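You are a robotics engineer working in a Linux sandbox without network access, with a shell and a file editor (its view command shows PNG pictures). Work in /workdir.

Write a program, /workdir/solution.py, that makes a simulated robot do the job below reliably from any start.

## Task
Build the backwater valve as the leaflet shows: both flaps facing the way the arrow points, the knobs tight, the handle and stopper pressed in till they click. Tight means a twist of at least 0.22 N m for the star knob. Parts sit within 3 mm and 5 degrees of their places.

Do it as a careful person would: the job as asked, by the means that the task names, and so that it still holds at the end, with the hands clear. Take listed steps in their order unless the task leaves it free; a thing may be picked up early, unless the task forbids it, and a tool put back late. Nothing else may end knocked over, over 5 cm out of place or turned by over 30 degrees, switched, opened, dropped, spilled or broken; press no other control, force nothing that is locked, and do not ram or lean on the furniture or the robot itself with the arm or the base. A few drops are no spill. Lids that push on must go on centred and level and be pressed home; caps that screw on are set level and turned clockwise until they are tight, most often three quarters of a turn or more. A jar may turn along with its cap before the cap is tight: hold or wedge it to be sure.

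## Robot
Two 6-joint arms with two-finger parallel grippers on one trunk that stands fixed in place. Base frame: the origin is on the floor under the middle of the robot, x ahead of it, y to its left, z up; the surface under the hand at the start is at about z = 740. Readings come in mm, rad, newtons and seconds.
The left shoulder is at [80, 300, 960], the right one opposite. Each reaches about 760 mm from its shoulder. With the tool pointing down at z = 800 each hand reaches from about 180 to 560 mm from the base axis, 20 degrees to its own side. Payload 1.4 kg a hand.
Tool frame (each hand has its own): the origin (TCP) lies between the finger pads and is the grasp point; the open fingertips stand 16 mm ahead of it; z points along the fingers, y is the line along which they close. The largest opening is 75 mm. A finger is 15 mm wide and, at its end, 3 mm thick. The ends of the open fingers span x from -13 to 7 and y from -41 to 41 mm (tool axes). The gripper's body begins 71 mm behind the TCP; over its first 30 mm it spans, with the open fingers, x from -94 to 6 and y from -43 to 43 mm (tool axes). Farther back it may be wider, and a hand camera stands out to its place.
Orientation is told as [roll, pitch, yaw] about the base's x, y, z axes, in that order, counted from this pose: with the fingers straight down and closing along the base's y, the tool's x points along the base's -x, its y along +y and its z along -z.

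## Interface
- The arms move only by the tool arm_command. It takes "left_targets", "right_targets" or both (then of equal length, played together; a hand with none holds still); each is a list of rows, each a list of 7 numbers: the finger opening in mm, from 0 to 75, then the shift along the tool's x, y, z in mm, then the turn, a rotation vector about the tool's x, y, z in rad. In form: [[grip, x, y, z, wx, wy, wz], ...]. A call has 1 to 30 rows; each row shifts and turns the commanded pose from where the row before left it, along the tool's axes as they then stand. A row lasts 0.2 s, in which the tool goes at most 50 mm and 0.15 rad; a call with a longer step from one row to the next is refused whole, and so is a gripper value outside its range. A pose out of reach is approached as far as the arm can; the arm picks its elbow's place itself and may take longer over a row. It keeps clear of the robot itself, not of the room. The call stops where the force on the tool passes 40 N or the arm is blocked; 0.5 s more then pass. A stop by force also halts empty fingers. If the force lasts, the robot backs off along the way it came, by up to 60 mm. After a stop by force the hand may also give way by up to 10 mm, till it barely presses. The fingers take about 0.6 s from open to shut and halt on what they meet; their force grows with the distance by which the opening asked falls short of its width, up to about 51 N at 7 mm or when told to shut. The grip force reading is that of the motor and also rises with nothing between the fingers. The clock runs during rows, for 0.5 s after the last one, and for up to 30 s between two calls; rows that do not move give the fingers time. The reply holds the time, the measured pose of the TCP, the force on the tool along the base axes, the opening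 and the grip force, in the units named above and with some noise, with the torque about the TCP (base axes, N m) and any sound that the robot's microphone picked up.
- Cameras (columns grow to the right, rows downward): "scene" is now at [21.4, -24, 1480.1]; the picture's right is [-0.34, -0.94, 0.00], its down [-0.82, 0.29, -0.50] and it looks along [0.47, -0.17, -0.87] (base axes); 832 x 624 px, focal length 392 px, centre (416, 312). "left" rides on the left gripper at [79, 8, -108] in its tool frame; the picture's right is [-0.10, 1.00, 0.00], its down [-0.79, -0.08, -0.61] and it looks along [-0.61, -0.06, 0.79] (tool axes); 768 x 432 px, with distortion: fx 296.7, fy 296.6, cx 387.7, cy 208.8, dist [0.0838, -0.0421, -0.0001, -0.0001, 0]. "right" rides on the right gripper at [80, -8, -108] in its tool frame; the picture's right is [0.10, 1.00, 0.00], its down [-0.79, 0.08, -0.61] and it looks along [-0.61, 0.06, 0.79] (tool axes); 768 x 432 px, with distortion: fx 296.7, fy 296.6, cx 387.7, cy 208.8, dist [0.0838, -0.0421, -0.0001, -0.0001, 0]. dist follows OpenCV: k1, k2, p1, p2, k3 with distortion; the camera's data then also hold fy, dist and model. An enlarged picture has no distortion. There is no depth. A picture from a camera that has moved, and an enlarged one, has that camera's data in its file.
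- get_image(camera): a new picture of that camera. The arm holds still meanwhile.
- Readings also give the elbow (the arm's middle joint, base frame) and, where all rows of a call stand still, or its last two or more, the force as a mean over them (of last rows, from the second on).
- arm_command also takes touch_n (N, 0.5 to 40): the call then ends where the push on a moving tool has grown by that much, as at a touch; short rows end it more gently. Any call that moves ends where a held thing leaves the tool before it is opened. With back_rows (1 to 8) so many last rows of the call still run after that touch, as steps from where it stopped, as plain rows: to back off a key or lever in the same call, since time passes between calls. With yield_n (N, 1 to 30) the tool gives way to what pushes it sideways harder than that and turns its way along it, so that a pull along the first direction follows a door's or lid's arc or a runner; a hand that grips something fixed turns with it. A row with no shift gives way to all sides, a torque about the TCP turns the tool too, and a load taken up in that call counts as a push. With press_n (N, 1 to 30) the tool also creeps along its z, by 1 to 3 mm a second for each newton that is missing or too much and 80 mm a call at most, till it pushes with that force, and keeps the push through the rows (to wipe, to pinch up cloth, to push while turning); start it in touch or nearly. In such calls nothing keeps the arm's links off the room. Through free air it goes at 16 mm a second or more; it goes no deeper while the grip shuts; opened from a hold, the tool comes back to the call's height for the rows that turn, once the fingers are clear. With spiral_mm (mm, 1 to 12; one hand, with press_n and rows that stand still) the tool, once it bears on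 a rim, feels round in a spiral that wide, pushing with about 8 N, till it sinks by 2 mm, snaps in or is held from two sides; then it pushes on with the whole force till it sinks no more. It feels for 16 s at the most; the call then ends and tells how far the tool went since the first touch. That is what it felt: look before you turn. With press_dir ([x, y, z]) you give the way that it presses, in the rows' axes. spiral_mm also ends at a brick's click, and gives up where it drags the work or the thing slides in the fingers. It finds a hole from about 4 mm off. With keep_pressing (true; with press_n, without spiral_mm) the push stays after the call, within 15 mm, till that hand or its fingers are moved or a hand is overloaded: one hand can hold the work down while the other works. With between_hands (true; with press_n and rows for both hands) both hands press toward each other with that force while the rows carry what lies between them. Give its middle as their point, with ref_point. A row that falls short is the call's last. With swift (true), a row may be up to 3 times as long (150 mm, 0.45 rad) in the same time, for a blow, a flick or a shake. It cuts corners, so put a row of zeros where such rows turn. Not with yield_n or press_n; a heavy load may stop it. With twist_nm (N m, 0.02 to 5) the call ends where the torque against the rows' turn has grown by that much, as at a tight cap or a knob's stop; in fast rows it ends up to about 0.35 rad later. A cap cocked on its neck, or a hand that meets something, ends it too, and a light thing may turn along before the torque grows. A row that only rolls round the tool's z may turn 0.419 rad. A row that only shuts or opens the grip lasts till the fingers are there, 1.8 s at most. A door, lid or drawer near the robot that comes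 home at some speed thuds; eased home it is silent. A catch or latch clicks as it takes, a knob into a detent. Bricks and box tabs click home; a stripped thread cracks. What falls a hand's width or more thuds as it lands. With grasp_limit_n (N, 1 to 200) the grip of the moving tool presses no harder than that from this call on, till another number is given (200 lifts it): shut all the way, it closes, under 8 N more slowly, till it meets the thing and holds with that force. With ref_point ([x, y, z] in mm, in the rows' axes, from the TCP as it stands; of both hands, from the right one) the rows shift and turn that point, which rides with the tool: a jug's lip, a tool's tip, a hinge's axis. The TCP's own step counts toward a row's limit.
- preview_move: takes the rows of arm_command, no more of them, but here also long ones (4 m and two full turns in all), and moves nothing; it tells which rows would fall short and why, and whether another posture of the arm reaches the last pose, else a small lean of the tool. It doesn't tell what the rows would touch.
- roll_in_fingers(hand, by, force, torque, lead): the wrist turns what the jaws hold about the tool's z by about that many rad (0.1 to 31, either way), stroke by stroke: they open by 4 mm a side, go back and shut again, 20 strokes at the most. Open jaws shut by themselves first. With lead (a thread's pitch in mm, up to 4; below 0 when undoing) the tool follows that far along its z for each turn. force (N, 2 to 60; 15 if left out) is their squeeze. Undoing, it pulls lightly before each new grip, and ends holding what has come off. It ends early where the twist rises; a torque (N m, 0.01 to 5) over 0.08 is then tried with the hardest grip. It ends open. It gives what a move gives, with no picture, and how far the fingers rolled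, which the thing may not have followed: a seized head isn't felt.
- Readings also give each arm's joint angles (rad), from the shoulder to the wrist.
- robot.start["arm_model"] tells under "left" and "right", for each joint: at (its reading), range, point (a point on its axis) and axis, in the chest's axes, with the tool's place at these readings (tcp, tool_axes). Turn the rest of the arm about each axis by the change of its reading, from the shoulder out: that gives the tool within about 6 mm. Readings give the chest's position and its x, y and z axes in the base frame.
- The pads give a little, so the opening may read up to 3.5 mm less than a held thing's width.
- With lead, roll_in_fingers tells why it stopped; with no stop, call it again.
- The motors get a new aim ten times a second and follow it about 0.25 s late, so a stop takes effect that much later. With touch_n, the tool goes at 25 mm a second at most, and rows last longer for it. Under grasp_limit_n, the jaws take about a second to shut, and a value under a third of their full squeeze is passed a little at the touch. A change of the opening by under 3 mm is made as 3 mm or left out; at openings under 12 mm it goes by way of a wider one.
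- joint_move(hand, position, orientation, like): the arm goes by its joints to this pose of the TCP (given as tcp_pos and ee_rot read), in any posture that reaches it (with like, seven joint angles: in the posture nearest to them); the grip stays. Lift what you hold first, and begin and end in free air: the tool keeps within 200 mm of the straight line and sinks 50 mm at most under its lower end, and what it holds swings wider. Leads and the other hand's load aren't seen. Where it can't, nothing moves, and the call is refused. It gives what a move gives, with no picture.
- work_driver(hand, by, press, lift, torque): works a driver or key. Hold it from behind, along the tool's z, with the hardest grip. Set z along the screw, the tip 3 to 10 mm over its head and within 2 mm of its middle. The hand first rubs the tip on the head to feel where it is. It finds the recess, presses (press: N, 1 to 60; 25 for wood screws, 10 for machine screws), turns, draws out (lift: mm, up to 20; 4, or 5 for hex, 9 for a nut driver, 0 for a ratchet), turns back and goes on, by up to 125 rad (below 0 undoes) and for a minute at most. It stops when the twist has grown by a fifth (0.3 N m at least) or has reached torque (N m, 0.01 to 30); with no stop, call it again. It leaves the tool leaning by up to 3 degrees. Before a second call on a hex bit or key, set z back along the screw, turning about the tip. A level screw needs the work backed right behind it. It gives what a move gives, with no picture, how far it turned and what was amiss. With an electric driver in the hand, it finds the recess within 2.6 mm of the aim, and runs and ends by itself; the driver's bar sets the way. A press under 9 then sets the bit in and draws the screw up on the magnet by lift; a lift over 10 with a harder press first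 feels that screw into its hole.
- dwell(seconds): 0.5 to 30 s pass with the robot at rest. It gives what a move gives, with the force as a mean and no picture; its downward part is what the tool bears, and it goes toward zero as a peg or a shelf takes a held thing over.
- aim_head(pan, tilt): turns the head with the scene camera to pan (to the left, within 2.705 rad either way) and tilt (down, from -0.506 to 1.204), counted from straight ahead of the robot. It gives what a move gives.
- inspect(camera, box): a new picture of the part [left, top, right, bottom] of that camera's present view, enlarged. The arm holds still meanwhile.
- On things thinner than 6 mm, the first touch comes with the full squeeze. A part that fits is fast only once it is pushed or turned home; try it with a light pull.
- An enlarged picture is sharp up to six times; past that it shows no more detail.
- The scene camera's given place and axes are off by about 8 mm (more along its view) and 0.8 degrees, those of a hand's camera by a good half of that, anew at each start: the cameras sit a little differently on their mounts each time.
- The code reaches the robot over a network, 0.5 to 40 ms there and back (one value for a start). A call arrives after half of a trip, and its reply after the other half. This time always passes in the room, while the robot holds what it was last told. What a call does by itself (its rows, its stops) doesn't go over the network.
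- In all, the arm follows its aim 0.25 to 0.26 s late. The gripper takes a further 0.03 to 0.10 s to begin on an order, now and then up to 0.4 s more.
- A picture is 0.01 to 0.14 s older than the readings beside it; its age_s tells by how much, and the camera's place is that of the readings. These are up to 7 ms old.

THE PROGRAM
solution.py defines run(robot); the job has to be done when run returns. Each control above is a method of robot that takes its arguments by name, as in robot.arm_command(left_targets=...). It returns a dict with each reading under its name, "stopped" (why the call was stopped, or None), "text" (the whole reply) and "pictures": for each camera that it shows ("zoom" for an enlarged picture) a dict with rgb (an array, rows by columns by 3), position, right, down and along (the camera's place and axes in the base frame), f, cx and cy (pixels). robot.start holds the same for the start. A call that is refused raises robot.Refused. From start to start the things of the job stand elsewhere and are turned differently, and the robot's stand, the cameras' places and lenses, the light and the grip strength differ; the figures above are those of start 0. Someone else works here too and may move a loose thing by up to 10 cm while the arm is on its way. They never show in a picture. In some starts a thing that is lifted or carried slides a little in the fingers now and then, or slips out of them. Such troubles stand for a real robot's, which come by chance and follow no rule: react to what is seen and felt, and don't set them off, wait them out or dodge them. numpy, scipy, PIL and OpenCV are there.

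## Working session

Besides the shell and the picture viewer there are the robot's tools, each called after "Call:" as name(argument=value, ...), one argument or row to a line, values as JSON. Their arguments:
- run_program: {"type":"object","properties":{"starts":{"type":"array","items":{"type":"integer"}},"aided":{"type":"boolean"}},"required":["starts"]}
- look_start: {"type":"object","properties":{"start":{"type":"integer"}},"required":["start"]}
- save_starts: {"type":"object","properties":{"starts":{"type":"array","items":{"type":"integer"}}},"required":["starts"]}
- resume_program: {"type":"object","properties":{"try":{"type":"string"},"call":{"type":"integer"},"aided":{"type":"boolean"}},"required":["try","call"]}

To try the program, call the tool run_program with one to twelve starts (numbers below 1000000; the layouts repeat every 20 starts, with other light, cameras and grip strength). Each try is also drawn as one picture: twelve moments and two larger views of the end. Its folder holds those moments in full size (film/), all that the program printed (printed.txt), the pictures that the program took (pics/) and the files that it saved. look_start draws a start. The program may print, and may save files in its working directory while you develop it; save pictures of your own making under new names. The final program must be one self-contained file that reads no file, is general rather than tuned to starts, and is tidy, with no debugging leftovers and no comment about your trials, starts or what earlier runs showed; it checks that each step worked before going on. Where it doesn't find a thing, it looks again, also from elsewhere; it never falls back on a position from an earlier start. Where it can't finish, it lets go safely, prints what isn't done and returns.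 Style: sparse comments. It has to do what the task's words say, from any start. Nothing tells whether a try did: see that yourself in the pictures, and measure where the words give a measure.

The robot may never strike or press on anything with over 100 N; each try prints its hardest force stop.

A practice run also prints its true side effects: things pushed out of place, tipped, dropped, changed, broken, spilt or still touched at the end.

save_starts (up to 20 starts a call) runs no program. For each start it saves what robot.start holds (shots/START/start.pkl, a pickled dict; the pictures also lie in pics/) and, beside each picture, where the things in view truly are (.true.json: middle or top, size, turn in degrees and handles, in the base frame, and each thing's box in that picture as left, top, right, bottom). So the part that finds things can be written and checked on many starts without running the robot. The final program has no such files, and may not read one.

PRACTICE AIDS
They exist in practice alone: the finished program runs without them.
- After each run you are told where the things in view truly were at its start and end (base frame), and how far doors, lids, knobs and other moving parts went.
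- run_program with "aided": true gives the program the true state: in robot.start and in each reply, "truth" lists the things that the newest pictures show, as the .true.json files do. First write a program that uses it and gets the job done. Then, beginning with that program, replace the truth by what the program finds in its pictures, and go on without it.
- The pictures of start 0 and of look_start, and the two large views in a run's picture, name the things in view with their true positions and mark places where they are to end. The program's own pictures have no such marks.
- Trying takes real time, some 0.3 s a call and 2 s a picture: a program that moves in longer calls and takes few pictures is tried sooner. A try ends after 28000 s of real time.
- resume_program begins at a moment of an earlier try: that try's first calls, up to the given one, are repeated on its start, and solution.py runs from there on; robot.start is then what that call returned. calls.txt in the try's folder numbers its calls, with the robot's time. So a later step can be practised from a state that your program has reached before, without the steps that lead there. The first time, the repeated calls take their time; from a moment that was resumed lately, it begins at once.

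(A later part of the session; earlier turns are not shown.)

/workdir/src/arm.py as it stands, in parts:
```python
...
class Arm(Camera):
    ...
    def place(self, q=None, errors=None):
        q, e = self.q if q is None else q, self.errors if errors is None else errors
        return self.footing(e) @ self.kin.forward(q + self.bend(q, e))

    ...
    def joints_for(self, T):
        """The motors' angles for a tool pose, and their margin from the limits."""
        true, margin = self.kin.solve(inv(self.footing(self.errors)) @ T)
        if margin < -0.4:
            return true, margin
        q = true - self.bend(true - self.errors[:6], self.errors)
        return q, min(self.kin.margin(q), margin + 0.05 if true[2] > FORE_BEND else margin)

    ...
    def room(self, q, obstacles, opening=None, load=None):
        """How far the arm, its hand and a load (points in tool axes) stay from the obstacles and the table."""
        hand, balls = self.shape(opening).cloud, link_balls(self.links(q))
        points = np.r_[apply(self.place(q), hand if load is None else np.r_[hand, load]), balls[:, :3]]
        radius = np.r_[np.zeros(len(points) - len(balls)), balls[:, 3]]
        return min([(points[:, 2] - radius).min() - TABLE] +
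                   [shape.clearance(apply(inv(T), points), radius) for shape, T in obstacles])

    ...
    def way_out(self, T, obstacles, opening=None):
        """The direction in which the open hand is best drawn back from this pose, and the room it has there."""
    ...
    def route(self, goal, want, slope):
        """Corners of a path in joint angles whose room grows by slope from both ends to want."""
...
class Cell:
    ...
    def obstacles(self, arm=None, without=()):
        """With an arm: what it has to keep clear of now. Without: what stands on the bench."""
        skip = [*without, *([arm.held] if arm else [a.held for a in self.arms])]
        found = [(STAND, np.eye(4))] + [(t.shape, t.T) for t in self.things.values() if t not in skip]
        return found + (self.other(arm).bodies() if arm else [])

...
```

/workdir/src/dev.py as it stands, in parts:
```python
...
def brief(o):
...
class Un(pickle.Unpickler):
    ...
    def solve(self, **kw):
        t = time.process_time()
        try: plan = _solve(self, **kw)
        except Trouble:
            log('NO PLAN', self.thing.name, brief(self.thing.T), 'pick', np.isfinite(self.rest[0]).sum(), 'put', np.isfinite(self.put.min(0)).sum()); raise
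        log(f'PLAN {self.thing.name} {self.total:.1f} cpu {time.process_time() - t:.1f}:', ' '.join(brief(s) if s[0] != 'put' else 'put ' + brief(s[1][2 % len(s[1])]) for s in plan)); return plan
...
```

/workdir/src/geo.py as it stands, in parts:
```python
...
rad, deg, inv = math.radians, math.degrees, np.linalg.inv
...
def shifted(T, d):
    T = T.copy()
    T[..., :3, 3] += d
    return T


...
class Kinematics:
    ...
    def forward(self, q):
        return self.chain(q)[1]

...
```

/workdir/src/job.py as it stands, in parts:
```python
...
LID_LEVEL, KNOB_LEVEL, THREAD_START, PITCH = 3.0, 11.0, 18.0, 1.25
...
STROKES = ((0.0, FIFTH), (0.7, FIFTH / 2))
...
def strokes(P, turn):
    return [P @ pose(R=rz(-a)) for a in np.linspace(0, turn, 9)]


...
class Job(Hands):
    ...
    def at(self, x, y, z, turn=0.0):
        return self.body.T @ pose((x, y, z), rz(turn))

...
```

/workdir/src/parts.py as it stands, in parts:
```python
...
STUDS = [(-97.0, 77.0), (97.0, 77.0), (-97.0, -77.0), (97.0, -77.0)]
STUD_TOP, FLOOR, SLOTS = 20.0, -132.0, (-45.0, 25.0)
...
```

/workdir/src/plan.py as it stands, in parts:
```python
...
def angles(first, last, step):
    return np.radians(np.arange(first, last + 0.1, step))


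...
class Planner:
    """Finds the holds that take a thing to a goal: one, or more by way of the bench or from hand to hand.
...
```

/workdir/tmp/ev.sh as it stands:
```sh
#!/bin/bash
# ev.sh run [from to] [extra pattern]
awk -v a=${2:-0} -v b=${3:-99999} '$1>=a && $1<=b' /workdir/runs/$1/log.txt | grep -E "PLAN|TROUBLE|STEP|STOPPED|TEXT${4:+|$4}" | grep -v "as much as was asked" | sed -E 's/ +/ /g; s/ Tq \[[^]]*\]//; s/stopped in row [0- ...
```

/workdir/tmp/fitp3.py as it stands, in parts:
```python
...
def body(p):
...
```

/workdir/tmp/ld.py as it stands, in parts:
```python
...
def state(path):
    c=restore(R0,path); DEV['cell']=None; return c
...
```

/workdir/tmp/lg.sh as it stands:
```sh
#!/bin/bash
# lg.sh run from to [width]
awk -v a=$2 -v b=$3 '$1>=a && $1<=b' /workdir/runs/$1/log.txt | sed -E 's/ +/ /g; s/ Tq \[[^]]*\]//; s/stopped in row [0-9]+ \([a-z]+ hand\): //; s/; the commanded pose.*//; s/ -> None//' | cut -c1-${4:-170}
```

```bash
cd /workdir; cat tmp/ld.py; ls runs/029_start0/film; cat src/hand.py; sed -n 1,183p src/geo.py | sed -n 95,183p
```

```text
import os,sys;os.environ['MODS']='geo vis parts hand arm sur plan act job'
exec(open('/workdir/dv.py').read());exec(open('/workdir/src/dev.py').read())
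DEV['file']=open('/dev/null','w')
class R0: start=None; Refused=Exception
def state(path):
    c=restore(R0,path); DEV['cell']=None; return c
note=lambda *a,**k:None
00_0s.png
01_72s.png
02_129s.png
03_246s.png
04_374s.png
05_586s.png
06_723s.png
07_975s.png
08_1174s.png
09_1548s.png
10_1790s.png
11_1961s.png


# ---------------------------------------------------------------- the hands

FINGER_LEVELS = [(16, -5, 2.8), (13, -9, 3.2), (-17, -30, 6.3), (-34, -41, 13.2), (-46, -50, 19), (-52, -60, 25), (-62, -92, 27)]
OPEN = 75.0
TIPS = vec(0, 0, 12)
CAMERA_SIDE = {"left": 8.0, "right": -8.0}


@functools.lru_cache(None)
def hand_shape(hand, opening):
    """In tool axes; with no hand named, without the camera."""
    s = Shape()
    for side in (-1, 1):
        for levels in (FINGER_LEVELS[:3], FINGER_LEVELS[2:5], FINGER_LEVELS[4:]):
            s.hull([(x, side * (opening / 2 + y), z) for z, back, thick in levels for x in (back, 6.5) for y in (0, thick)])
    wide = max(opening / 2 + 27, 45)
    s.box(-94, 10, -wide, wide, -80, -60, False).box(-95, 12, -44.5, 44.5, -101, -80, False)
    s.solid(circle(-44, 0, 32, 12), -205, -100)
    underside = np.zeros((0, 3))
    if hand:
        y = CAMERA_SIDE[hand]
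        camera = pose((89, y, -120), ry(-0.657))
        underside = apply(camera, list(itertools.product([13], (-9, -3, 3, 9), (-9, -3, 3, 9))))
        s.hull([(x, y + d, z + e) for x, z in ((-15, -135), (88, -121)) for d in (-7, 7) for e in (-7, 7)])
        s.hull(list(itertools.product((-13, 13), repeat=3)), camera)
    z = np.arange(16.0, -18, -3)
    back, thick = (np.interp(-z, [-level[0] for level in FINGER_LEVELS], [level[k] for level in FINGER_LEVELS]) for k in (1, 2))
    rim = np.r_[np.c_[back, thick, z], np.c_[0 * z + 6.5, thick, z], [(x, 2.8, 16) for x in (-2, 1, 4)]]
    s.cloud = np.concatenate([s.cloud, underside] + [(rim * (1, k, 1) + (0, opening / 2, 0)) * (1, side, 1) for k in (0, 1) for side in (-1, 1)])
    return s


def finger_outline():
    """The open fingers' edges as the hand's own camera sees them."""
    s, half = Shape(), OPEN / 2
    for side in (-1, 1):
        inner = [(4.2, 15.5), (-7.5, 14), (-12.8, 8), (-19.5, 0), (-25.2, -10), (-31.8, -20), (-40.6, -34)]
        outer = [(3.9, 3.1, 15), (5.4, 3.3, 8), (5.9, 4.4, 0), (5.9, 6.1, -10), (7.9, 6.2, -17), (7.9, 10, -26), (7.9, 14.9, -38)]
        s.path([(x, side * half, z) for x, z in inner]).path([(x, side * (half + y), z) for x, y, z in outer])
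        for _ in range(8):
            s.path([(4.2, side * (half + 0.6), 16), (4.2, side * (half + 2), 16)])
    s.corners.append(np.reshape(s.lines, (-1, 3)))
    return s


def link_balls(joints):
    """Balls (centre, radius) that cover the elbow, the forearm, the wrist and its motor."""
    _, elbow, forearm, pitch, wrist, motor = joints
    return np.c_[np.r_[np.linspace(forearm, pitch, 8), [elbow, (pitch + wrist) / 2, wrist, motor]], [42] * 7 + [44, 52, 36, 33, 41]]


def link_shape(joints):
    s = Shape()
    for a, b, r in zip(joints, joints[1:], (58, 55, 48, 45, 44)):
        s.hull([p + r * unit(vec(*d)) for p in (a, b) for d in itertools.product((-1, 0, 1), repeat=3) if sum(map(abs, d)) in (1, 3)])
    return s

def tilt_of(T):
    return math.acos(min(1.0, max(-1.0, T[2, 2])))


def gap(A, B):
    return np.linalg.norm(A[:3, 3] - B[:3, 3]), np.linalg.norm(rotvec(A[:3, :3].T @ B[:3, :3]))


def blend(A, B, s):
    return pose(A[:3, 3] + s * (B[:3, 3] - A[:3, 3]), A[:3, :3] @ rot(s * rotvec(A[:3, :3].T @ B[:3, :3])))


def tool_axes(yaw, lean=0.0, side=0.0):
    """Fingers down, leaning forward by lean and to the left by side, then turned by yaw."""
    return rz(yaw) @ ry(-lean) @ rx(side) @ DOWN_POSE


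# ---------------------------------------------------------------- arm kinematics

UPPER, FORE, WRIST, FORE_BEND = 264.0, 252.25, 74.0, 0.2402
WRIST_IN_TOOL = vec(-44.0, 0.0, -166.3)


class Kinematics:
    """Joints: heading, shoulder, elbow, wrist pitch, wrist yaw (0 straight), roll; signs as on the right arm."""

    def __init__(self, start, hand):
        model = start["arm_model"][hand]
        points = np.array(model["point"])
        self.base = vec(points[0, 0], points[0, 1], points[1, 2] + start["chest position"][2])
        self.offset = float(np.linalg.norm(points[1, :2] - points[0, :2]))
        self.sign = 1.0 if hand == "right" else -1.0
        limits = np.array(model["range"])
        ends = np.array([self.from_reading(limits[:, k]) for k in (0, 1)])
        self.low, self.high = ends.min(0), ends.max(0)
        self.low[2] = FORE_BEND

    def from_reading(self, a):
        s = self.sign
        return vec(s * a[0], a[1], a[3], a[4], s * (a[5] - math.pi / 2), s * a[6])

    def margin(self, q):
        """In rad; a tenth also stands for 10 mm short of the full stretch."""
        stretch = (UPPER + FORE) / 800 * (q[..., 2] - FORE_BEND) ** 2
        return np.minimum(np.minimum(q - self.low, self.high - q).min(-1), stretch)

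    def chain(self, q):
        """Shoulder, elbow, wrist pitch and wrist points, and the tool's pose."""
        H = rz(q[0])
        pts = [self.base + H[:, 0] * self.offset]
        for length, a in ((UPPER, q[1]), (FORE, q[1] + q[2] - FORE_BEND), (WRIST, q[1] + q[2] + q[3])):
            pts.append(pts[-1] + H @ vec(math.sin(a), 0, math.cos(a)) * length)
        R = H @ ry(q[1] + q[2] + q[3]) @ rx(q[4]) @ rz(q[5])
        return np.array(pts), pose(pts[-1] - R @ WRIST_IN_TOOL, R)

    def forward(self, q):
        return self.chain(q)[1]

    def solve(self, T):
        """Joints for tool poses, and how far (rad) they stay from their limits; below 0 when out of reach."""
        R = T[..., :3, :3]
        x, y, z = np.moveaxis(T[..., :3, 3] + R @ WRIST_IN_TOOL - self.base, -1, 0)
        heading = np.arctan2(y, x)
        c, s = np.cos(heading), np.sin(heading)
        across = c[..., None] * R[..., 1, :] - s[..., None] * R[..., 0, :]
        pitch = np.arctan2(c * R[..., 0, 2] + s * R[..., 1, 2], R[..., 2, 2]) % (2 * math.pi)
        r, z = np.hypot(x, y) - self.offset - WRIST * np.sin(pitch), z - WRIST * np.cos(pitch)
        d = np.hypot(r, z)
        bend = np.arccos(np.clip((d * d - UPPER ** 2 - FORE ** 2) / (2 * UPPER * FORE), -1, 1))
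        shoulder = np.arctan2(r, z) - np.arctan2(FORE * np.sin(bend), UPPER + FORE * np.cos(bend))
        q = np.stack([heading, shoulder, bend + FORE_BEND, wrap(pitch - shoulder - bend - FORE_BEND),
                      -np.arcsin(np.clip(across[..., 2], -1, 1)), np.arctan2(across[..., 0], across[..., 1])], -1)
        return q, np.where(d > UPPER + FORE, (UPPER + FORE - d) / 100, self.margin(q))

    def levers(self, q, point):
        """How a point of the tool moves (mm) per rad of each joint."""
        return np.array([apply(self.forward(q + d), point) - apply(self.forward(q - d), point) for d in np.eye(6) / 2000]) * 1000

    def load(self, q):
        """Rough torques (N m) that the arm's own weight puts on its joints."""
        pts, T = self.chain(q)
        at = np.array([*(pts[:-1] + pts[1:]) / 2, pts[3], apply(T, (-40, 0, -100))])
        weight = vec(13.7, 9.8, 4.4, 3.9, 6.9) / 1000
        carried, moment = np.cumsum(weight[::-1])[::-1], np.cumsum((at * weight[:, None])[::-1], 0)[::-1]
        arm = moment - pts[[0, 1, 2, 3, 3]] * carried[:, None]
        across = vec(-math.sin(q[0]), math.cos(q[0]), 0)
        axes = np.array([across, across, across, T[:3, :3] @ rz(-q[5])[:, 0], T[:3, 2]])
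        return np.r_[0.0, axes[:, 1] * arm[:, 0] - axes[:, 0] * arm[:, 1]]
```

```bash
cd /workdir; cat > tmp/t11.py <<'E'
exec(open('/workdir/tmp/ld.py').read())
c=state('runs/029_start0/state_275.pkl')
knob=c.things['knob 1']; stud=STUDS[0]
goals = [(cost, [c.at(*stud, z, a) for z in (40, STUD_TOP + 4, THREAD_START)] + strokes(c.at(*stud, KNOB_LEVEL, a), stroke)) for a in angles(0, 348, 12) for cost, stroke in STROKES]
(what,arm,grip),_=Planner(c,knob,goals).solve()
print(arm.name,brief(grip))
arm.opening=51.8
way,_=arm.way_out(knob.T@grip.T,c.obstacles(),grip.opening)
goal,m=arm.joints_for(shifted(knob.T@grip.T,60*way))
print(goal,m,arm.q)
path=arm.route(goal,25,0.2) or arm.route(goal,12.5,0.05)
print(np.array(path))
obs=c.obstacles(arm)
names=['stand']+list(c.things)+['hand','links']
for a,b in zip(path,path[1:]):
  for s in np.linspace(0,1,14):
    q=a+(b-a)*s
    r=[arm.room(q,[o]) for o in obs]
    T=inv(c.body.T)@arm.place(q)
    print(q.round(2),T[:3,3].round(0),round(min(r),1),names[int(np.argmin(r))], 'ik',np.abs(arm.kin.solve(arm.kin.forward(q))[0]-q).max().round(2))
print(arm.kin.low,arm.kin.high)
E
python tmp/t11.py
```

```text
right w37([0,-1,12] 38)
[-0.03  1.31  0.42  1.08 -0.56 -1.12] 0.020418222028735666 [-1.21 -0.3   1.71  1.2  -0.01 -0.  ]
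[[-1.21 -0.3   1.71  1.2  -0.01 -0.  ]
 [-0.14  1.11  0.34  1.01 -0.89 -1.19]
 [-0.03  1.31  0.42  1.08 -0.56 -1.12]]
[-1.21 -0.3   1.71  1.2  -0.01 -0.  ] [ 190. -305.  183.] 60.0 stand ik 0.0
[-1.12 -0.19  1.6   1.18 -0.08 -0.1 ] [ 206. -267.  190.] 60.0 stand ik 0.0
[-1.04 -0.08  1.49  1.17 -0.14 -0.19] [ 218. -226.  195.] 60.0 stand ik 0.0
[-0.96  0.03  1.39  1.15 -0.21 -0.28] [ 226. -182.  198.] 60.0 stand ik 0.0
[-0.88  0.14  1.28  1.14 -0.28 -0.37] [ 227. -135.  197.] 60.0 stand ik 0.0
[-0.8   0.24  1.18  1.12 -0.35 -0.46] [223. -87. 195.] 60.0 stand ik 0.0
[-0.72  0.35  1.07  1.11 -0.42 -0.55] [211. -38. 189.] 60.0 stand ik 0.0
[-0.63  0.46  0.97  1.09 -0.48 -0.65] [193.   9. 182.] 60.0 stand ik 0.0
[-0.55  0.57  0.86  1.08 -0.55 -0.74] [167.  55. 172.] 60.0 stand ik 0.0
[-0.47  0.68  0.76  1.06 -0.62 -0.83] [135.  98. 160.] 60.0 stand ik 0.0
[-0.39  0.78  0.65  1.05 -0.69 -0.92] [ 96. 136. 147.] 60.0 stand ik 0.0
[-0.31  0.89  0.55  1.04 -0.76 -1.01] [ 51. 168. 132.] 60.0 stand ik 0.0
[-0.23  1.    0.44  1.02 -0.82 -1.1 ] [  1. 195. 116.] 60.0 stand ik 0.0
[-0.14  1.11  0.34  1.01 -0.89 -1.19] [-53. 213.  99.] 60.0 stand ik 0.0
[-0.14  1.11  0.34  1.01 -0.89 -1.19] [-53. 213.  99.] 60.0 stand ik 0.0
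[-0.14  1.12  0.34  1.01 -0.87 -1.19] [-55. 212.  85.] 59.1 lid ik 0.0
[-0.13  1.14  0.35  1.02 -0.84 -1.18] [-57. 211.  71.] 52.3 lid ik 0.0
[-0.12  1.15  0.36  1.02 -0.81 -1.18] [-59. 210.  57.] 49.6 lid ik 0.0
[-0.11  1.17  0.36  1.03 -0.79 -1.17] [-60. 208.  44.] 44.7 lid ik 0.0
[-0.1   1.18  0.37  1.04 -0.76 -1.17] [-62. 206.  30.] 40.3 lid ik 0.0
[-0.09  1.2   0.37  1.04 -0.74 -1.16] [-64. 204.  17.] 38.0 lid ik 0.0
[-0.09  1.21  0.38  1.05 -0.71 -1.15] [-66. 201.   4.] 31.7 lid ik 0.0
[-0.08  1.23  0.39  1.05 -0.69 -1.15] [-67. 198.  -9.] 26.4 lid ik 0.0
[-0.07  1.24  0.39  1.06 -0.66 -1.14] [-69. 194. -22.] 24.0 lid ik 0.0
[-0.06  1.26  0.4   1.06 -0.63 -1.14] [-70. 190. -35.] 21.4 lid ik 0.0
[-0.05  1.28  0.41  1.07 -0.61 -1.13] [-71. 186. -47.] 18.6 lid ik 0.0
[-0.04  1.29  0.41  1.07 -0.58 -1.13] [-73. 181. -59.] 15.6 lid ik 0.0
[-0.03  1.31  0.42  1.08 -0.56 -1.12] [-74. 176. -71.] 12.7 body ik 0.0
[-2.58 -1.54  0.24 -1.54 -1.54 -2.06] [3.02 2.06 3.05 1.54 1.54 2.06]
```

```bash
cd /workdir; tmp/ev.sh 029_start30 | grep -v -E "TROUBLE in (put|take|grab|screw|fit)" | cut -c1-170; echo; tmp/ev.sh 029_start32 | grep -v -E "TROUBLE in (put|take|grab|screw)"| cut -c1-170
```

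```text
 60 117s === STEP steel gate
 61 117s PLAN steel gate 4.2: (take left w14([0,-10,118] 75)) (pass <8.3,-99.2,233.3 y-168 t93> right w6([0,-41,97] 45)) put <-45.0,-0.0,-100.5 y-0 t0>
 72 138s PLAN steel gate 4.2: (pass <8.3,-99.2,233.3 y-168 t93> right w6([0,-41,97] 45)) put <-45.0,-0.0,-100.5 y-0 t0>
 88 187s PLAN steel gate 1.3: put <-45.0,-0.0,-100.5 y-0 t0>
 120 241s === STEP black gate
 121 241s PLAN black gate 5.3: (take left w44([-7,0,125] 90)) (pass <-197.8,-116.9,124.1 y-89 t101> right w6([0,-41,97] 38)) put <25.0,0.0,-100.5 y-0 t0>
 131 259s PLAN black gate 5.2: (pass <-197.8,-116.9,124.1 y-89 t101> right w6([0,-41,97] 38)) put <25.0,0.0,-100.5 y-0 t0>
 149 308s PLAN black gate 1.2: put <25.0,0.0,-100.5 y-0 t0>
 181 365s === STEP gasket
 182 365s PLAN gasket 0.2: (take left w28([-96,0,0] 38)) put <0.0,-0.0,8.5 y-0 t0>
 196 388s PLAN gasket 0.2: put <0.0,-0.0,8.5 y-0 t0>
 218 428s === STEP lid
 219 428s PLAN lid 4.0: (take right w14([-3,-7,17] 30)) (lay <396.7,-34.4,-150.3 y91 t0>) (take right w14([-3,2,15] 8)) (lay <467.5,-70.4,-150.3 y-22 t0>) (take right w14
 234 448s PLAN lid 3.5: (lay <451.7,-53.1,-150.3 y-121 t0>) (take right w14([-3,9,18] 38)) put <0.0,-0.0,3.0 y-0 t0>
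 241 459s PLAN lid 2.1: (take right w14([-3,4,16] 15)) (lay <513.4,-81.9,-150.3 y-90 t0>) (take right w14([-3,10,18] 45)) put <0.0,-0.0,3.0 y-0 t0>
 252 478s PLAN lid 2.0: (lay <423.3,-34.0,-150.3 y59 t0>) (take right w14([-3,10,18] 45)) put <0.0,-0.0,3.0 y-0 t0>
 261 502s PLAN lid 0.0: (take right w14([-3,10,18] 45)) put <0.0,-0.0,3.0 y-0 t0>
 273 515s PLAN lid 0.0: put <0.0,-0.0,3.0 y-0 t0>
 302 565s === STEP knob 1
 303 565s PLAN knob 1 0.7: (take left w37([-1,1,12] 52)) put <-97.0,77.0,18.0 y48 t0>
 313 582s PLAN knob 1 0.9: put <-97.0,77.0,18.0 y24 t0>
 571 971s STOPPED the torque grew by the amount asked
 574 975s STOPPED the torque grew by the amount asked
 580 992s === STEP knob 2
 581 992s PLAN knob 2 0.4: (take right w37([0,2,12] 52)) put <97.0,77.0,18.0 y-24 t0>
 591 1008s PLAN knob 2 0.3: put <97.0,77.0,18.0 y-24 t0>
 609 1048s TROUBLE in start_thread : the knob 2 has not caught the thread
 615 1068s PLAN knob 2 0.3: put <97.0,77.0,18.0 y-24 t0>
 631 1105s TROUBLE in start_thread : the knob 2 has not caught the thread
 636 1122s PLAN knob 2 0.3: put <97.0,77.0,18.0 y-12 t0>
 781 1390s STOPPED the torque grew by the amount asked
 784 1394s STOPPED the torque grew by the amount asked
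 790 1410s === STEP knob 3
 791 1410s PLAN knob 3 0.1: (take right w37([1,-1,12] 38)) put <-97.0,-77.0,18.0 y-36 t0>
 800 1426s PLAN knob 3 0.1: put <-97.0,-77.0,18.0 y-36 t0>
 935 1692s STOPPED the torque grew by the amount asked
 938 1696s STOPPED the torque grew by the amount asked
 945 1711s === STEP knob 4
 946 1711s PLAN knob 4 0.1: (take right w37([1,-3,10] 15)) put <97.0,-77.0,18.0 y36 t0>
 957 1728s PLAN knob 4 0.1: put <97.0,-77.0,18.0 y36 t0>
1090 1986s STOPPED the torque grew by the amount asked
1093 1990s STOPPED the torque grew by the amount asked
1099 2005s === STEP handle
1100 2005s PLAN handle 0.6: (take right w56([0,-3,47] 75)) put <57.8,0.1,-6.0 y180 t0>
1110 2024s PLAN handle 0.5: put <57.8,0.1,-6.0 y180 t0>
1146 2089s TEXT heard: snap
1150 2098s === STEP stopper
1151 2098s PLAN stopper 0.0: (take right w26([0,0,24] 52)) put <-64.2,0.1,13.5 y-0 t0>
1161 2118s PLAN stopper 0.0: (take right w26([0,0,24] 52)) put <-64.2,0.1,13.5 y15 t0>
1171 2132s PLAN stopper 0.0: put <-64.2,0.1,13.5 y15 t0>
1203 2188s TEXT heard: snap

 59 112s === STEP steel gate
 60 112s PLAN steel gate 0.3: (take left w14([0,10,118] 75)) put <-45.0,0.0,-121.5 y0 t0>
 69 130s PLAN steel gate 0.3: put <-45.0,0.0,-121.5 y0 t0>
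 97 181s === STEP black gate
 98 181s PLAN black gate 1.0: (take left w14([0,10,118] 75)) put <25.0,0.0,-121.5 y0 t0>
 109 200s PLAN black gate 0.3: put <25.0,0.0,-121.5 y0 t0>
 183 340s === STEP gasket
 184 340s PLAN gasket 0.2: (take left w28([-96,0,1] 45)) put <0.0,0.0,8.5 y0 t0>
 194 358s PLAN gasket 0.1: put <0.0,0.0,8.5 y0 t0>
 231 420s === STEP lid
 232 420s PLAN lid 4.1: (take right w14([-3,-9,18] 38)) (lay <454.6,-62.6,-150.3 y75 t0>) (take right w14([-3,2,15] 8)) (lay <454.2,-108.0,-150.3 y-23 t0>) (take right w1
 243 436s PLAN lid 4.1: (lay <454.9,-78.3,-150.3 y-132 t0>) (take right w14([-3,4,16] 15)) (lay <442.7,-61.4,-150.3 y-16 t0>) (take right w14([-3,10,18] 45)) put <0.0,0.0
 250 448s PLAN lid 2.1: (take right w14([-3,0,14] 0)) (lay <439.8,-75.6,-150.3 y46 t0>) (take right w14([-3,10,18] 45)) put <0.0,0.0,3.0 y0 t0>
 263 469s PLAN lid 3.0: (lay <420.6,-66.6,-150.3 y-55 t0>) (take right w14([-3,9,18] 38)) put <0.0,0.0,3.0 y0 t0>
 270 482s PLAN lid 0.0: (take right w14([-3,10,18] 45)) put <0.0,0.0,3.0 y0 t0>
 281 495s PLAN lid 0.0: put <0.0,0.0,3.0 y0 t0>
 318 550s === STEP knob 1
 319 550s PLAN knob 1 1.3: (take left w37([-2,0,12] 52)) put <-97.0,77.0,18.0 y-48 t0>
 329 569s PLAN knob 1 1.6: put <-97.0,77.0,18.0 y-48 t0>
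 356 618s TROUBLE in start_thread : the knob 1 has not caught the thread
 360 629s STOPPED the force on the tool passed its limit at 41 N (the readings are from after the stop)
 360 629s TROUBLE in travel : the left arm was stopped on its way: the force on the tool passed its limit at 41 N (the readings are from after the stop)
 360 629s TROUBLE in clear_off : the left arm was stopped on its way: the force on the tool passed its limit at 41 N (the readings are from after the stop)
 365 634s TEXT left hand out of reach, approached as far as the arm can: row 1 (row 1: the arm is stretched; short by 7.0 mm and 0.017 rad)
 366 636s STOPPED the force on the tool passed its limit at 49 N (the readings are from after the stop)
 366 636s TROUBLE in travel : the left arm was stopped on its way: the force on the tool passed its limit at 49 N (the readings are from after the stop)
 366 636s TROUBLE in clear_off : the left arm was stopped on its way: the force on the tool passed its limit at 49 N (the readings are from after the stop)
 367 638s STOPPED the force on the tool passed its limit at 40 N (the readings are from after the stop)
 367 638s TROUBLE in travel : the knob 1 slipped out of the fingers
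 367 638s TROUBLE in locate : the knob 1 slipped out of the fingers
 410 749s PLAN knob 1 1.8: (take left w37([-1,1,12] 52)) put <-96.8,78.1,18.0 y14 t0>
 420 767s STOPPED the torque grew by the amount asked
 651 1117s STOPPED the torque grew by the amount asked
 658 1126s STOPPED the torque grew by the amount asked
 664 1138s === STEP knob 2
 665 1138s PLAN knob 2 0.4: (take right w37([1,1,12] 52)) put <97.0,77.0,18.0 y48 t0>
 677 1159s PLAN knob 2 0.3: put <97.0,77.0,18.0 y48 t0>
 817 1428s STOPPED the torque grew by the amount asked
 820 1432s STOPPED the torque grew by the amount asked
 827 1450s === STEP knob 3
 828 1450s PLAN knob 3 0.1: (take left w37([-2,0,11] 30)) put <-97.0,-77.0,18.0 y36 t0>
 839 1470s PLAN knob 3 0.1: put <-97.0,-77.0,18.0 y36 t0>
 975 1742s STOPPED the torque grew by the amount asked
 978 1745s STOPPED the torque grew by the amount asked
 985 1764s === STEP knob 4
 986 1764s PLAN knob 4 0.1: (take right w37([1,-3,10] 15)) put <97.0,-77.0,18.0 y36 t0>
 996 1781s PLAN knob 4 0.1: put <97.0,-77.0,18.0 y36 t0>
1133 2043s STOPPED the torque grew by the amount asked
1136 2047s STOPPED the torque grew by the amount asked
1142 2062s === STEP handle
1143 2062s PLAN handle 3.6: (take right w56([0,0,49] 75)) (lay <90.6,-209.5,-133.7 y91 t98>) (take right w56([0,-3,47] 75)) put <57.3,0.5,-5.9 y-180 t0>
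1152 2082s PLAN handle 3.7: (lay <69.2,-217.6,-133.7 y105 t98>) (take right w56([0,-3,47] 75)) put <57.3,0.5,-5.9 y-180 t0>
1160 2100s PLAN handle 0.5: (take right w56([0,-3,47] 75)) put <57.3,0.5,-5.9 y-180 t0>
1171 2119s PLAN handle 0.5: put <57.3,0.5,-5.9 y-180 t0>
1208 2188s TEXT heard: snap
1215 2207s === STEP stopper
1216 2207s PLAN stopper 0.0: (take right w26([0,0,24] 45)) put <-64.7,0.4,13.5 y30 t0>
1226 2221s PLAN stopper 0.0: put <-64.7,0.4,13.5 y30 t0>
1259 2286s TEXT heard: snap
```

```bash
cd /workdir; tmp/lg.sh 029_start30 591 614 200 | grep -v "~ set_by"; echo ...; tmp/lg.sh 029_start30 625 633 200| grep -v "~ set_by"; echo ...; tmp/lg.sh 029_start30 645 656 200| grep -v "~ set_by"
```

```text
 591 1008s ~ regard KNOB sup 0.75 n 131 moved [-1.5 -1. 0.7 1. -1.7 4.7]
 591 1008s ~ regard KNOB sup 0.75 n 131 moved [-1.9 -1.2 0.7 1. -1.6 4.6]
 591 1008s PLAN knob 2 0.3 cpu 0.0: put <97.0,77.0,18.0 y-24 t0>
 593 1017s R travel <103.0,72.6,60.0 y-46 t130> | at [103.7 72. 60.8] lag [-0.6 -0.8 0.8] open 36.1 F [-1. 0. 0.] 
 593 1017s post_watcher right (<97.0,77.0,40.0 y-24 t0> <97.0,77.0,24.0 y-24 t0> <97.0,77.0,18.0 y-24 t0> <97.0,77.0,11.0 y-24 t0> <97.0,77.0,11.0 y-33 t0> <97.0,77.0,11.0 y-42 t0> <97.0,77.0,11.0 y-5
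 595 1030s L travel [-0.57 0.24 1.64 0.44 -0.01 1.83] 40 | at [-95.2 -50.8 151.2] lag [ 0.5 1.4 -2.5] open 53.7 F [0. 0. 0.] 
 595 1030s `post_watcher -> left cpu 4.2
 595 1030s gauge right [[ 0. 0. 0.]
 596 1030s ~ regard KNOB sup 0.75 n 102 moved [-0.8 -0.6 0.5 0.7 -0.4 5.5]
 596 1030s ~ regard KNOB sup 0.76 n 101 moved [-0.8 -0.6 0.6 0.9 -0.5 5.7]
 597 1030s ~ gauge KNOB sup 0.75 n 68 moved [ 1.7 1. -0.3 -0.4 0.2 -2.9]
 597 1030s `gauge <96.6,78.8,40.1 y-26 t2> lead [[96.6, 78.8, 40.1], [96.3, 79.1, 52.0]] true [649.0, -135.0, 942.0] y98.0 t3 
 597 1030s line_up right <97.0,77.0,24.0 y-24 t0> [[ 0. 0. 0.]
 598 1032s R glide <105.1,70.9,44.2 y-45 t128> 40 | at [106.4 68.9 42.5] lag [-2. -1.3 -1.7] open 36.1 F [2. 0. 0.] 
 599 1033s R settle <105.1,70.9,44.2 y-45 t128> 1.00 [[ 9.61 1.32 20.37]
 599 1033s gauge right [[ 0. 0. 0.]
 600 1033s ~ regard KNOB sup 0.77 n 101 moved [-1.2 -0.7 -0. 0.2 -0.6 -6.1]
 600 1033s ~ regard KNOB sup 0.78 n 101 moved [-1.1 -1.4 0.1 0.4 -0.5 5.6]
 601 1033s ~ gauge KNOB sup 0.81 n 68 moved [ 0.8 1. -0.3 -0.3 0.2 5.6]
 601 1033s `gauge <96.6,77.5,24.4 y-27 t1> lead [[96.6, 77.5, 24.4], [96.6, 77.4, 36.4]] true [647.0, -135.0, 927.0] y100.0 t1 
 602 1035s R settle <105.2,71.9,44.3 y-42 t129> 0.60 [[ 9.91 1.41 20.1 ]
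 602 1035s lower right <97.0,77.0,18.0 y-24 t0> 6
 603 1036s R glide <105.2,71.9,38.8 y-42 t129> 20 touch_n=14 | at [105.4 72.6 39.3] lag [ 0.7 -0.2 0.5] open 36.3 F [-4. -1. 0.] 
 604 1037s R glide <105.2,71.9,38.3 y-42 t129> 20 touch_n=14 | at [105.4 72.6 39.3] lag [ 0.7 -0.2 1.1] open 36.3 F [-3. -1. 0.] 
 604 1037s `lower -> True 
 604 1037s gauge right [[ 0. 0. 0.]
 605 1037s ~ regard KNOB sup 0.72 n 101 moved [-1.5 -2.1 0.7 0.8 -0.1 4.8]
 605 1037s ~ regard KNOB sup 0.70 n 103 moved [-2.1 -2.4 0.7 0.6 -0.1 -0.7]
 606 1037s ~ gauge KNOB sup 0.62 n 76 moved [ 2.2 2.5 -0.9 -0.3 0.3 0.2]
 606 1037s `gauge <96.3,77.7,20.1 y-18 t1> lead [[96.3, 77.7, 20.1], [96.4, 77.8, 32.1]] true [647.0, -135.0, 922.0] y103.0 t5 
 606 1037s `put -> (right (<97.0,77.0,40.0 y-24 t0> <97.0,77.0,24.0 y-24 t0> <97.0,77.0,18.0 y-24 t0> <97.0,77.0,11.0 y-24 t0> <97.0,77.0,11.0 y-33 t0> <97.0,77.0,11.0 y-42 t0> <97.0,77.0,11.0 y-51 t0
 606 1037s work_in right <97.0,77.0,18.0 y-24 t0> 2.50
 607 1044s send {} | at [102.5 71.7 39.1] lag [5.2 3.4 7.6] open 36.3 F [-3. 0. 1.]
 607 1044s screw right (97.00 77.00) 1.26
 607 1044s fit_strokes right <103.9,71.6,30.9 y-46 t129> [ 643.5 -145.39 901. ] 1.26
 607 1044s `fit_strokes -> (0.12 -0.05) 
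 607 1044s start_thread right <103.9,71.6,37.9 y-46 t129> [ 643.5 -145.39 908. ]
 608 1046s send {'twist_nm': 0.25} | at [100. 69.6 38.9] lag [ 6.4 3.1 10.5] open 36.3 F [-2. -1. 7.]
 609 1048s R glide <101.4,69.4,46.9 y-68 t129> 30 | at [101.4 70.4 46.1] lag [ 1. 0. -0.8] open 36.3 F [ 0. -0. -0.] 
 609 1048s TROUBLE in start_thread : the knob 2 has not caught the thread
 609 1048s TROUBLE in screw : the knob 2 has not caught the thread
 609 1048s recover
 609 1048s clear_off left
 611 1057s L travel [ 1.2 -0.3 1.7 1.2 0. 0. ] | at [-575.9 -419.4 194.8] lag [ 1.2 -0.8 1.2] open 53.7 F [0. 0. 1.] 
 611 1057s clear_off right
 612 1058s R glide <101.4,70.5,76.8 y-68 t129> 40 | at [101.5 70. 75.5] lag [-0.5 -0.1 -1.3] open 36.3 F [ 0. 0. -0.] 
 614 1068s R travel [-1.2 -0.3 1.7 1.2 0. 0. ] | at [ 500.4 -419.1 196.1] lag [ 1.5 -2.4 1.8] open 36.1 F [ 1. -1. 0.] 
 614 1068s clear_off left
 614 1068s clear_off right
 614 1068s locate knob 2 <97.0,77.0,15.0 y-0 t0> [1.5 1.5 6. 0.01 0.01 0.3 ]
 614 1068s scan scene (leaflet knob 3 knob 4 handle stopper block)
...
 625 1093s R settle <103.6,71.5,43.9 y-48 t129> 0.60 [[10.22 1.28 19.01]
 625 1093s lower right <97.0,77.0,18.0 y-24 t0> 6
 626 1094s R glide <103.6,71.5,37.9 y-48 t129> 20 touch_n=14 | at [103.6 71.2 40.5] lag [-0.3 -0.1 2.6] open 36.1 F [-1. -1. -1.] 
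 626 1094s `lower -> True 
 626 1094s gauge right [[ 0. 0. 0.]
 627 1094s ~ regard KNOB sup 0.79 n 102 moved [-1.5 -1.8 0.2 0.6 -0.1 4.2]
 627 1094s ~ regard KNOB sup 0.78 n 102 moved [-2.1 -2.4 0.2 0.5 -0.1 3.7]
 628 1094s ~ gauge KNOB sup 0.46 n 39 moved [ 2. 2.6 -0.5 -0.2 0.1 2.2]
 628 1094s `gauge <95.6,76.3,21.4 y-24 t0> lead [[95.6, 76.3, 21.4], [95.6, 76.3, 33.4]] true [647.0, -134.0, 923.0] y96.0 t5 
 628 1094s `put -> (right (<97.0,77.0,40.0 y-24 t0> <97.0,77.0,24.0 y-24 t0> <97.0,77.0,18.0 y-24 t0> <97.0,77.0,11.0 y-24 t0> <97.0,77.0,11.0 y-33 t0> <97.0,77.0,11.0 y-42 t0> <97.0,77.0,11.0 y-51 t0
 628 1094s work_in right <97.0,77.0,18.0 y-24 t0> 2.50
 629 1101s send {} | at [103.5 71.3 40. ] lag [4.9 2.3 7.3] open 36.3 F [1. 0. 2.]
 629 1101s screw right (97.00 77.00) 1.26
 629 1101s fit_strokes right <103.7,71.5,30.9 y-48 t129> [ 643.5 -145.39 901. ] 1.26
 629 1101s `fit_strokes -> (0.18 -0.05) 
 629 1101s start_thread right <103.7,71.5,37.9 y-48 t129> [ 643.5 -145.39 908. ]
 630 1103s send {'twist_nm': 0.25} | at [100.4 69.4 39. ] lag [ 6.2 2.4 10.7] open 36.3 F [-3. -2. 6.]
 631 1105s R glide <101.1,69.4,46.9 y-70 t129> 30 | at [101.6 69.9 48.1] lag [ 0.5 -0.5 1.3] open 36.3 F [-1. 0. -1.] 
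 631 1105s TROUBLE in start_thread : the knob 2 has not caught the thread
 631 1105s TROUBLE in screw : the knob 2 has not caught the thread
 631 1105s recover
 631 1105s clear_off left
 632 1111s L travel [ 1.2 -0.3 1.7 1.2 0. 0. ] | at [-574.9 -420.2 191.2] lag [ 0.4 -1.8 -2.4] open 53.7 F [-0. 0. 0.] 
 632 1111s clear_off right
 633 1112s R glide <101.6,70.0,78.4 y-70 t129> 40 | at [100.7 68.7 77.4] lag [-1.3 1. -1. ] open 36.3 F [ 0. -0. -1.] 
...
 645 1145s R glide <103.6,73.8,44.1 y-36 t128> 40 | at [103. 74. 44.2] lag [0.3 0.7 0.2] open 36.3 F [-0. 0. -1.] 
 645 1145s R settle <103.6,73.8,44.1 y-36 t128> 1.00 [[11.42 1.29 18.03]
 645 1145s gauge right [[ 0. 0. 0.]
 646 1145s ~ regard KNOB sup 0.77 n 101 moved [-0.8 -1.2 0.3 1.2 -0.3 4.7]
 646 1145s ~ regard KNOB sup 0.77 n 90 moved [-0.5 -0.6 -0.1 -0.2 0.5 5.3]
 647 1145s ~ gauge KNOB sup 0.57 n 61 moved [ 1.7 2.5 -1. -0.5 0.5 1.2]
 647 1145s `gauge <95.3,77.3,24.4 y-12 t1> lead [[95.3, 77.3, 24.4], [95.5, 77.3, 36.4]] true [647.0, -134.0, 927.0] y108.0 t3 
 648 1147s R glide <103.4,73.9,44.1 y-35 t128> 40 | at [102.5 74.7 47.6] lag [0.8 0.9 3.5] open 36.3 F [-2. 0. 0.] 
 649 1148s R settle <103.4,73.9,44.1 y-35 t128> 1.00 [[11.44 1.28 17.95]
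 649 1148s gauge right [[ 0. 0. 0.]
 650 1148s ~ regard KNOB sup 0.76 n 101 moved [-0.6 -0.9 0.3 0.7 -0.1 4.7]
 650 1148s ~ regard KNOB sup 0.73 n 101 moved [-0.8 -1.1 0.3 0.7 -0.2 4.8]
 651 1148s ~ gauge KNOB sup 0.57 n 59 moved [ 1.7 2. -1. -0.2 0.4 -0. ]
 651 1148s `gauge <96.8,77.0,22.3 y-13 t0> lead [[96.8, 77.0, 22.3], [96.9, 77.0, 34.3]] true [646.0, -135.0, 925.0] y109.0 t3 
 652 1150s R settle <103.1,74.3,44.1 y-34 t129> 0.60 [[11.58 1.17 17.64]
 652 1150s lower right <97.0,77.0,18.0 y-12 t0> 6
 653 1151s R glide <103.1,74.3,38.4 y-34 t129> 20 touch_n=14 | at [102.5 74.2 38.7] lag [-0. 0.6 0.3] open 36.3 F [2. 0. 2.] 
 654 1152s R glide <103.1,74.3,38.1 y-34 t129> 20 touch_n=14 | at [102.5 74.2 38.6] lag [-0. 0.6 0.5] open 36.3 F [1. 1. 1.] 
 654 1152s `lower -> True 
 654 1152s gauge right [[ 0. 0. 0.]
 655 1152s ~ regard KNOB sup 0.78 n 99 moved [ 0.2 0.9 -0.5 0.2 -0.2 5.8]
 655 1152s ~ regard KNOB sup 0.79 n 97 moved [ 0.5 1.5 -0.6 0.3 -0.4 6. ]
 656 1152s ~ gauge KNOB sup 0.80 n 57 moved [ 0.8 0.1 0. 0.3 -0. -4.3]
 656 1152s `gauge <97.5,77.4,18.6 y-15 t0> lead [[97.5, 77.4, 18.6], [97.5, 77.4, 30.6]] true [647.0, -136.0, 921.0] y109.0 t0 
 656 1152s `put -> (right (<97.0,77.0,40.0 y-12 t0> <97.0,77.0,24.0 y-12 t0> <97.0,77.0,18.0 y-12 t0> <97.0,77.0,11.0 y-12 t0> <97.0,77.0,11.0 y-21 t0> <97.0,77.0,11.0 y-30 t0> <97.0,77.0,11.0 y-39 t0
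 656 1152s work_in right <97.0,77.0,18.0 y-12 t0> 2.50
```

```bash
cd /workdir; tmp/lg.sh 029_start32 344 367 200 | grep -v "~ set_by"
```

```text
 344 601s ~ gauge KNOB sup 0.79 n 58 moved [ 2. -0.3 0.1 -0.1 -0.3 3.7]
 344 601s `gauge <-94.5,76.2,25.8 y-49 t0> lead [[-94.5, 76.2, 25.8], [-94.5, 76.2, 37.8]] true [648.0, 5.0, 928.0] y7.0 t1 
 345 603s L glide <-100.5,67.0,46.7 y-101 t129> 40 | at [-100.1 67.6 46.7] lag [ 0.6 -0.5 0. ] open 36.0 F [-2. 1. -0.] 
 345 603s L settle <-100.5,67.0,46.7 y-101 t129> 1.00 [[11.05 -1.58 22.43]
 345 603s gauge left [[ 0. 0. 0.]
 346 603s ~ regard KNOB sup 0.69 n 102 moved [-2.4 0.3 0.4 -0.6 -2.2 1.3]
 346 603s ~ regard KNOB sup 0.71 n 108 moved [-6.6 2. 0.9 -0.4 -0.6 -3.8]
 347 603s ~ gauge KNOB sup 0.73 n 55 moved [ 2.4 -0.5 -0.7 0.3 0.8 -0.6]
 347 603s `gauge <-96.2,77.5,24.0 y-47 t1> lead [[-96.2, 77.5, 24.0], [-96.2, 77.3, 36.0]] true [649.0, 6.0, 926.0] y7.0 t1 
 349 606s L settle <-100.7,67.5,46.6 y-102 t130> 0.60 [[10.68 -1.46 22.36]
 349 606s lower left <-97.0,77.0,18.0 y-48 t0> 6
 350 607s L glide <-100.7,67.5,40.8 y-102 t130> 20 touch_n=14 | at [-100.4 66.6 41.1] lag [-1. -0.3 0.3] open 36.0 F [-4. 1. 1.] 
 351 608s L glide <-100.7,67.5,40.6 y-102 t130> 20 touch_n=14 | at [-100.3 66.7 41.5] lag [-0.9 -0.4 0.9] open 36.0 F [-2. 1. 1.] 
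 351 608s `lower -> True 
 351 608s gauge left [[ 0. 0. 0.]
 352 608s ~ regard KNOB sup 0.76 n 103 moved [-2.4 0.2 0.1 -0.4 -2.2 3.7]
 352 608s ~ regard KNOB sup 0.75 n 104 moved [-2.8 1. 0.1 -0.5 -2.1 -4.7]
 353 608s ~ gauge KNOB sup 0.81 n 58 moved [ 2.7 -1.5 -0.3 0.3 0.3 -3.2]
 353 608s `gauge <-96.3,77.1,19.0 y-48 t2> lead [[-96.3, 77.1, 19.0], [-96.4, 76.7, 31.0]] true [648.0, 7.0, 921.0] y6.0 t0 
 353 608s `put -> (left (<-97.0,77.0,40.0 y-48 t0> <-97.0,77.0,24.0 y-48 t0> <-97.0,77.0,18.0 y-48 t0> <-97.0,77.0,11.0 y-48 t0> <-97.0,77.0,11.0 y-53 t0> <-97.0,77.0,11.0 y-57 t0> <-97.0,77.0,11.0 y-
 353 608s work_in left <-97.0,77.0,18.0 y-48 t0> 2.50
 354 615s send {} | at [-102.3 63.4 35.2] lag [ 3.4 -2.2 8.5] open 36.0 F [-1. -1. 6.]
 354 615s screw left (-97.00 77.00) 0.63
 354 615s fit_strokes left <-101.1,67.4,34.1 y-102 t132> [641.14 6.98 901. ] 0.63
 354 615s `fit_strokes -> (0.06 0) 
 354 615s start_thread left <-101.1,67.4,35.0 y-102 t132> [641.14 6.98 901.91]
 355 617s send {'twist_nm': 0.25} | at [-103.9 69.2 39.9] lag [ 4.8 -3.4 13.9] open 36.0 F [-2. 0. 9.]
 356 618s L glide <-104.5,69.8,44.0 y-125 t132> 30 | at [-104.1 68.8 42.4] lag [-1. -0.4 -1.6] open 36.0 F [ 1. -1. -0.] 
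 356 618s TROUBLE in start_thread : the knob 1 has not caught the thread
 356 618s TROUBLE in screw : the knob 1 has not caught the thread
 356 618s recover
 356 618s clear_off right
 357 624s R travel [-1.2 -0.3 1.7 1.2 0. 0. ] | at [ 453.8 -418. 193.6] lag [ 1.4 -2.2 -1.8] open 25.6 F [ 0. -1. 1.] 
 357 624s clear_off left
 358 626s L glide <-104.3,68.4,72.0 y-126 t133> 40 | at [-104.7 68.5 49.8] lag [ 11. -4.8 -10.4] open 36.0 F [ 10. -6. -19.] 
 359 626s L glide <-104.7,68.5,79.8 y-126 t132> 40 | at [-103.5 71.1 69. ] lag [13.4 -6.3 1. ] open 36.0 F [ 8. -4. -12.] 
 360 629s STOPPED the force on the tool passed its limit at 41 N (the readings are from after the stop)
 360 629s TROUBLE in travel : the left arm was stopped on its way: the force on the tool passed its limit at 41 N (the readings are from after the stop)
 360 629s TROUBLE in clear_off : the left arm was stopped on its way: the force on the tool passed its limit at 41 N (the readings are from after the stop)
 360 629s clear_off right
 360 629s clear_off left
 361 630s L glide <-112.9,63.9,57.3 y-127 t134> 40 | at [-109.3 70.5 44.5] lag [16.9 -8.2 -2. ] open 36.8 F [ 13. -11. -13.] 
 362 632s L glide <-109.3,70.5,74.5 y-127 t132> 40 | at [-110.4 68.2 46.1] lag [ 7.8 -3.4 -16.8] open 36.8 F [ 11. -12. -23.] 
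 363 633s L glide <-110.4,68.2,76.1 y-126 t132> 40 | at [-111. 67.1 43.7] lag [ 9.7 -4.2 -20.5] open 36.8 F [ 14. -13. -16.] 
 364 634s L glide <-111.0,67.1,73.7 y-125 t133> 40 | at [-110.1 68.6 49.5] lag [ 12.7 -6. -12.4] open 36.8 F [ 11. -12. -23.] 
 365 634s TEXT left hand out of reach, approached as far as the arm can: row 1 (row 1: the arm is stretched; short by 7.0 mm and 0.017 rad)
 365 634s L glide <-110.1,68.6,79.5 y-124 t133> 40 | at [-110.6 67.3 46.3] lag [0. 0. 0.] open 36.8 F [ 13. -13. -24.] 
 366 636s STOPPED the force on the tool passed its limit at 49 N (the readings are from after the stop)
 366 636s TROUBLE in travel : the left arm was stopped on its way: the force on the tool passed its limit at 49 N (the readings are from after the stop)
 366 636s TROUBLE in clear_off : the left arm was stopped on its way: the force on the tool passed its limit at 49 N (the readings are from after the stop)
 366 636s locate knob 1 <-97.0,77.0,15.0 y0 t0> [1.5 1.5 6. 0.01 0.01 0.3 ]
 367 638s STOPPED the force on the tool passed its limit at 40 N (the readings are from after the stop)
 367 638s TROUBLE in travel : the knob 1 slipped out of the fingers
 367 638s TROUBLE in locate : the knob 1 slipped out of the fingers
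 367 638s recover
 367 638s clear_off left
```

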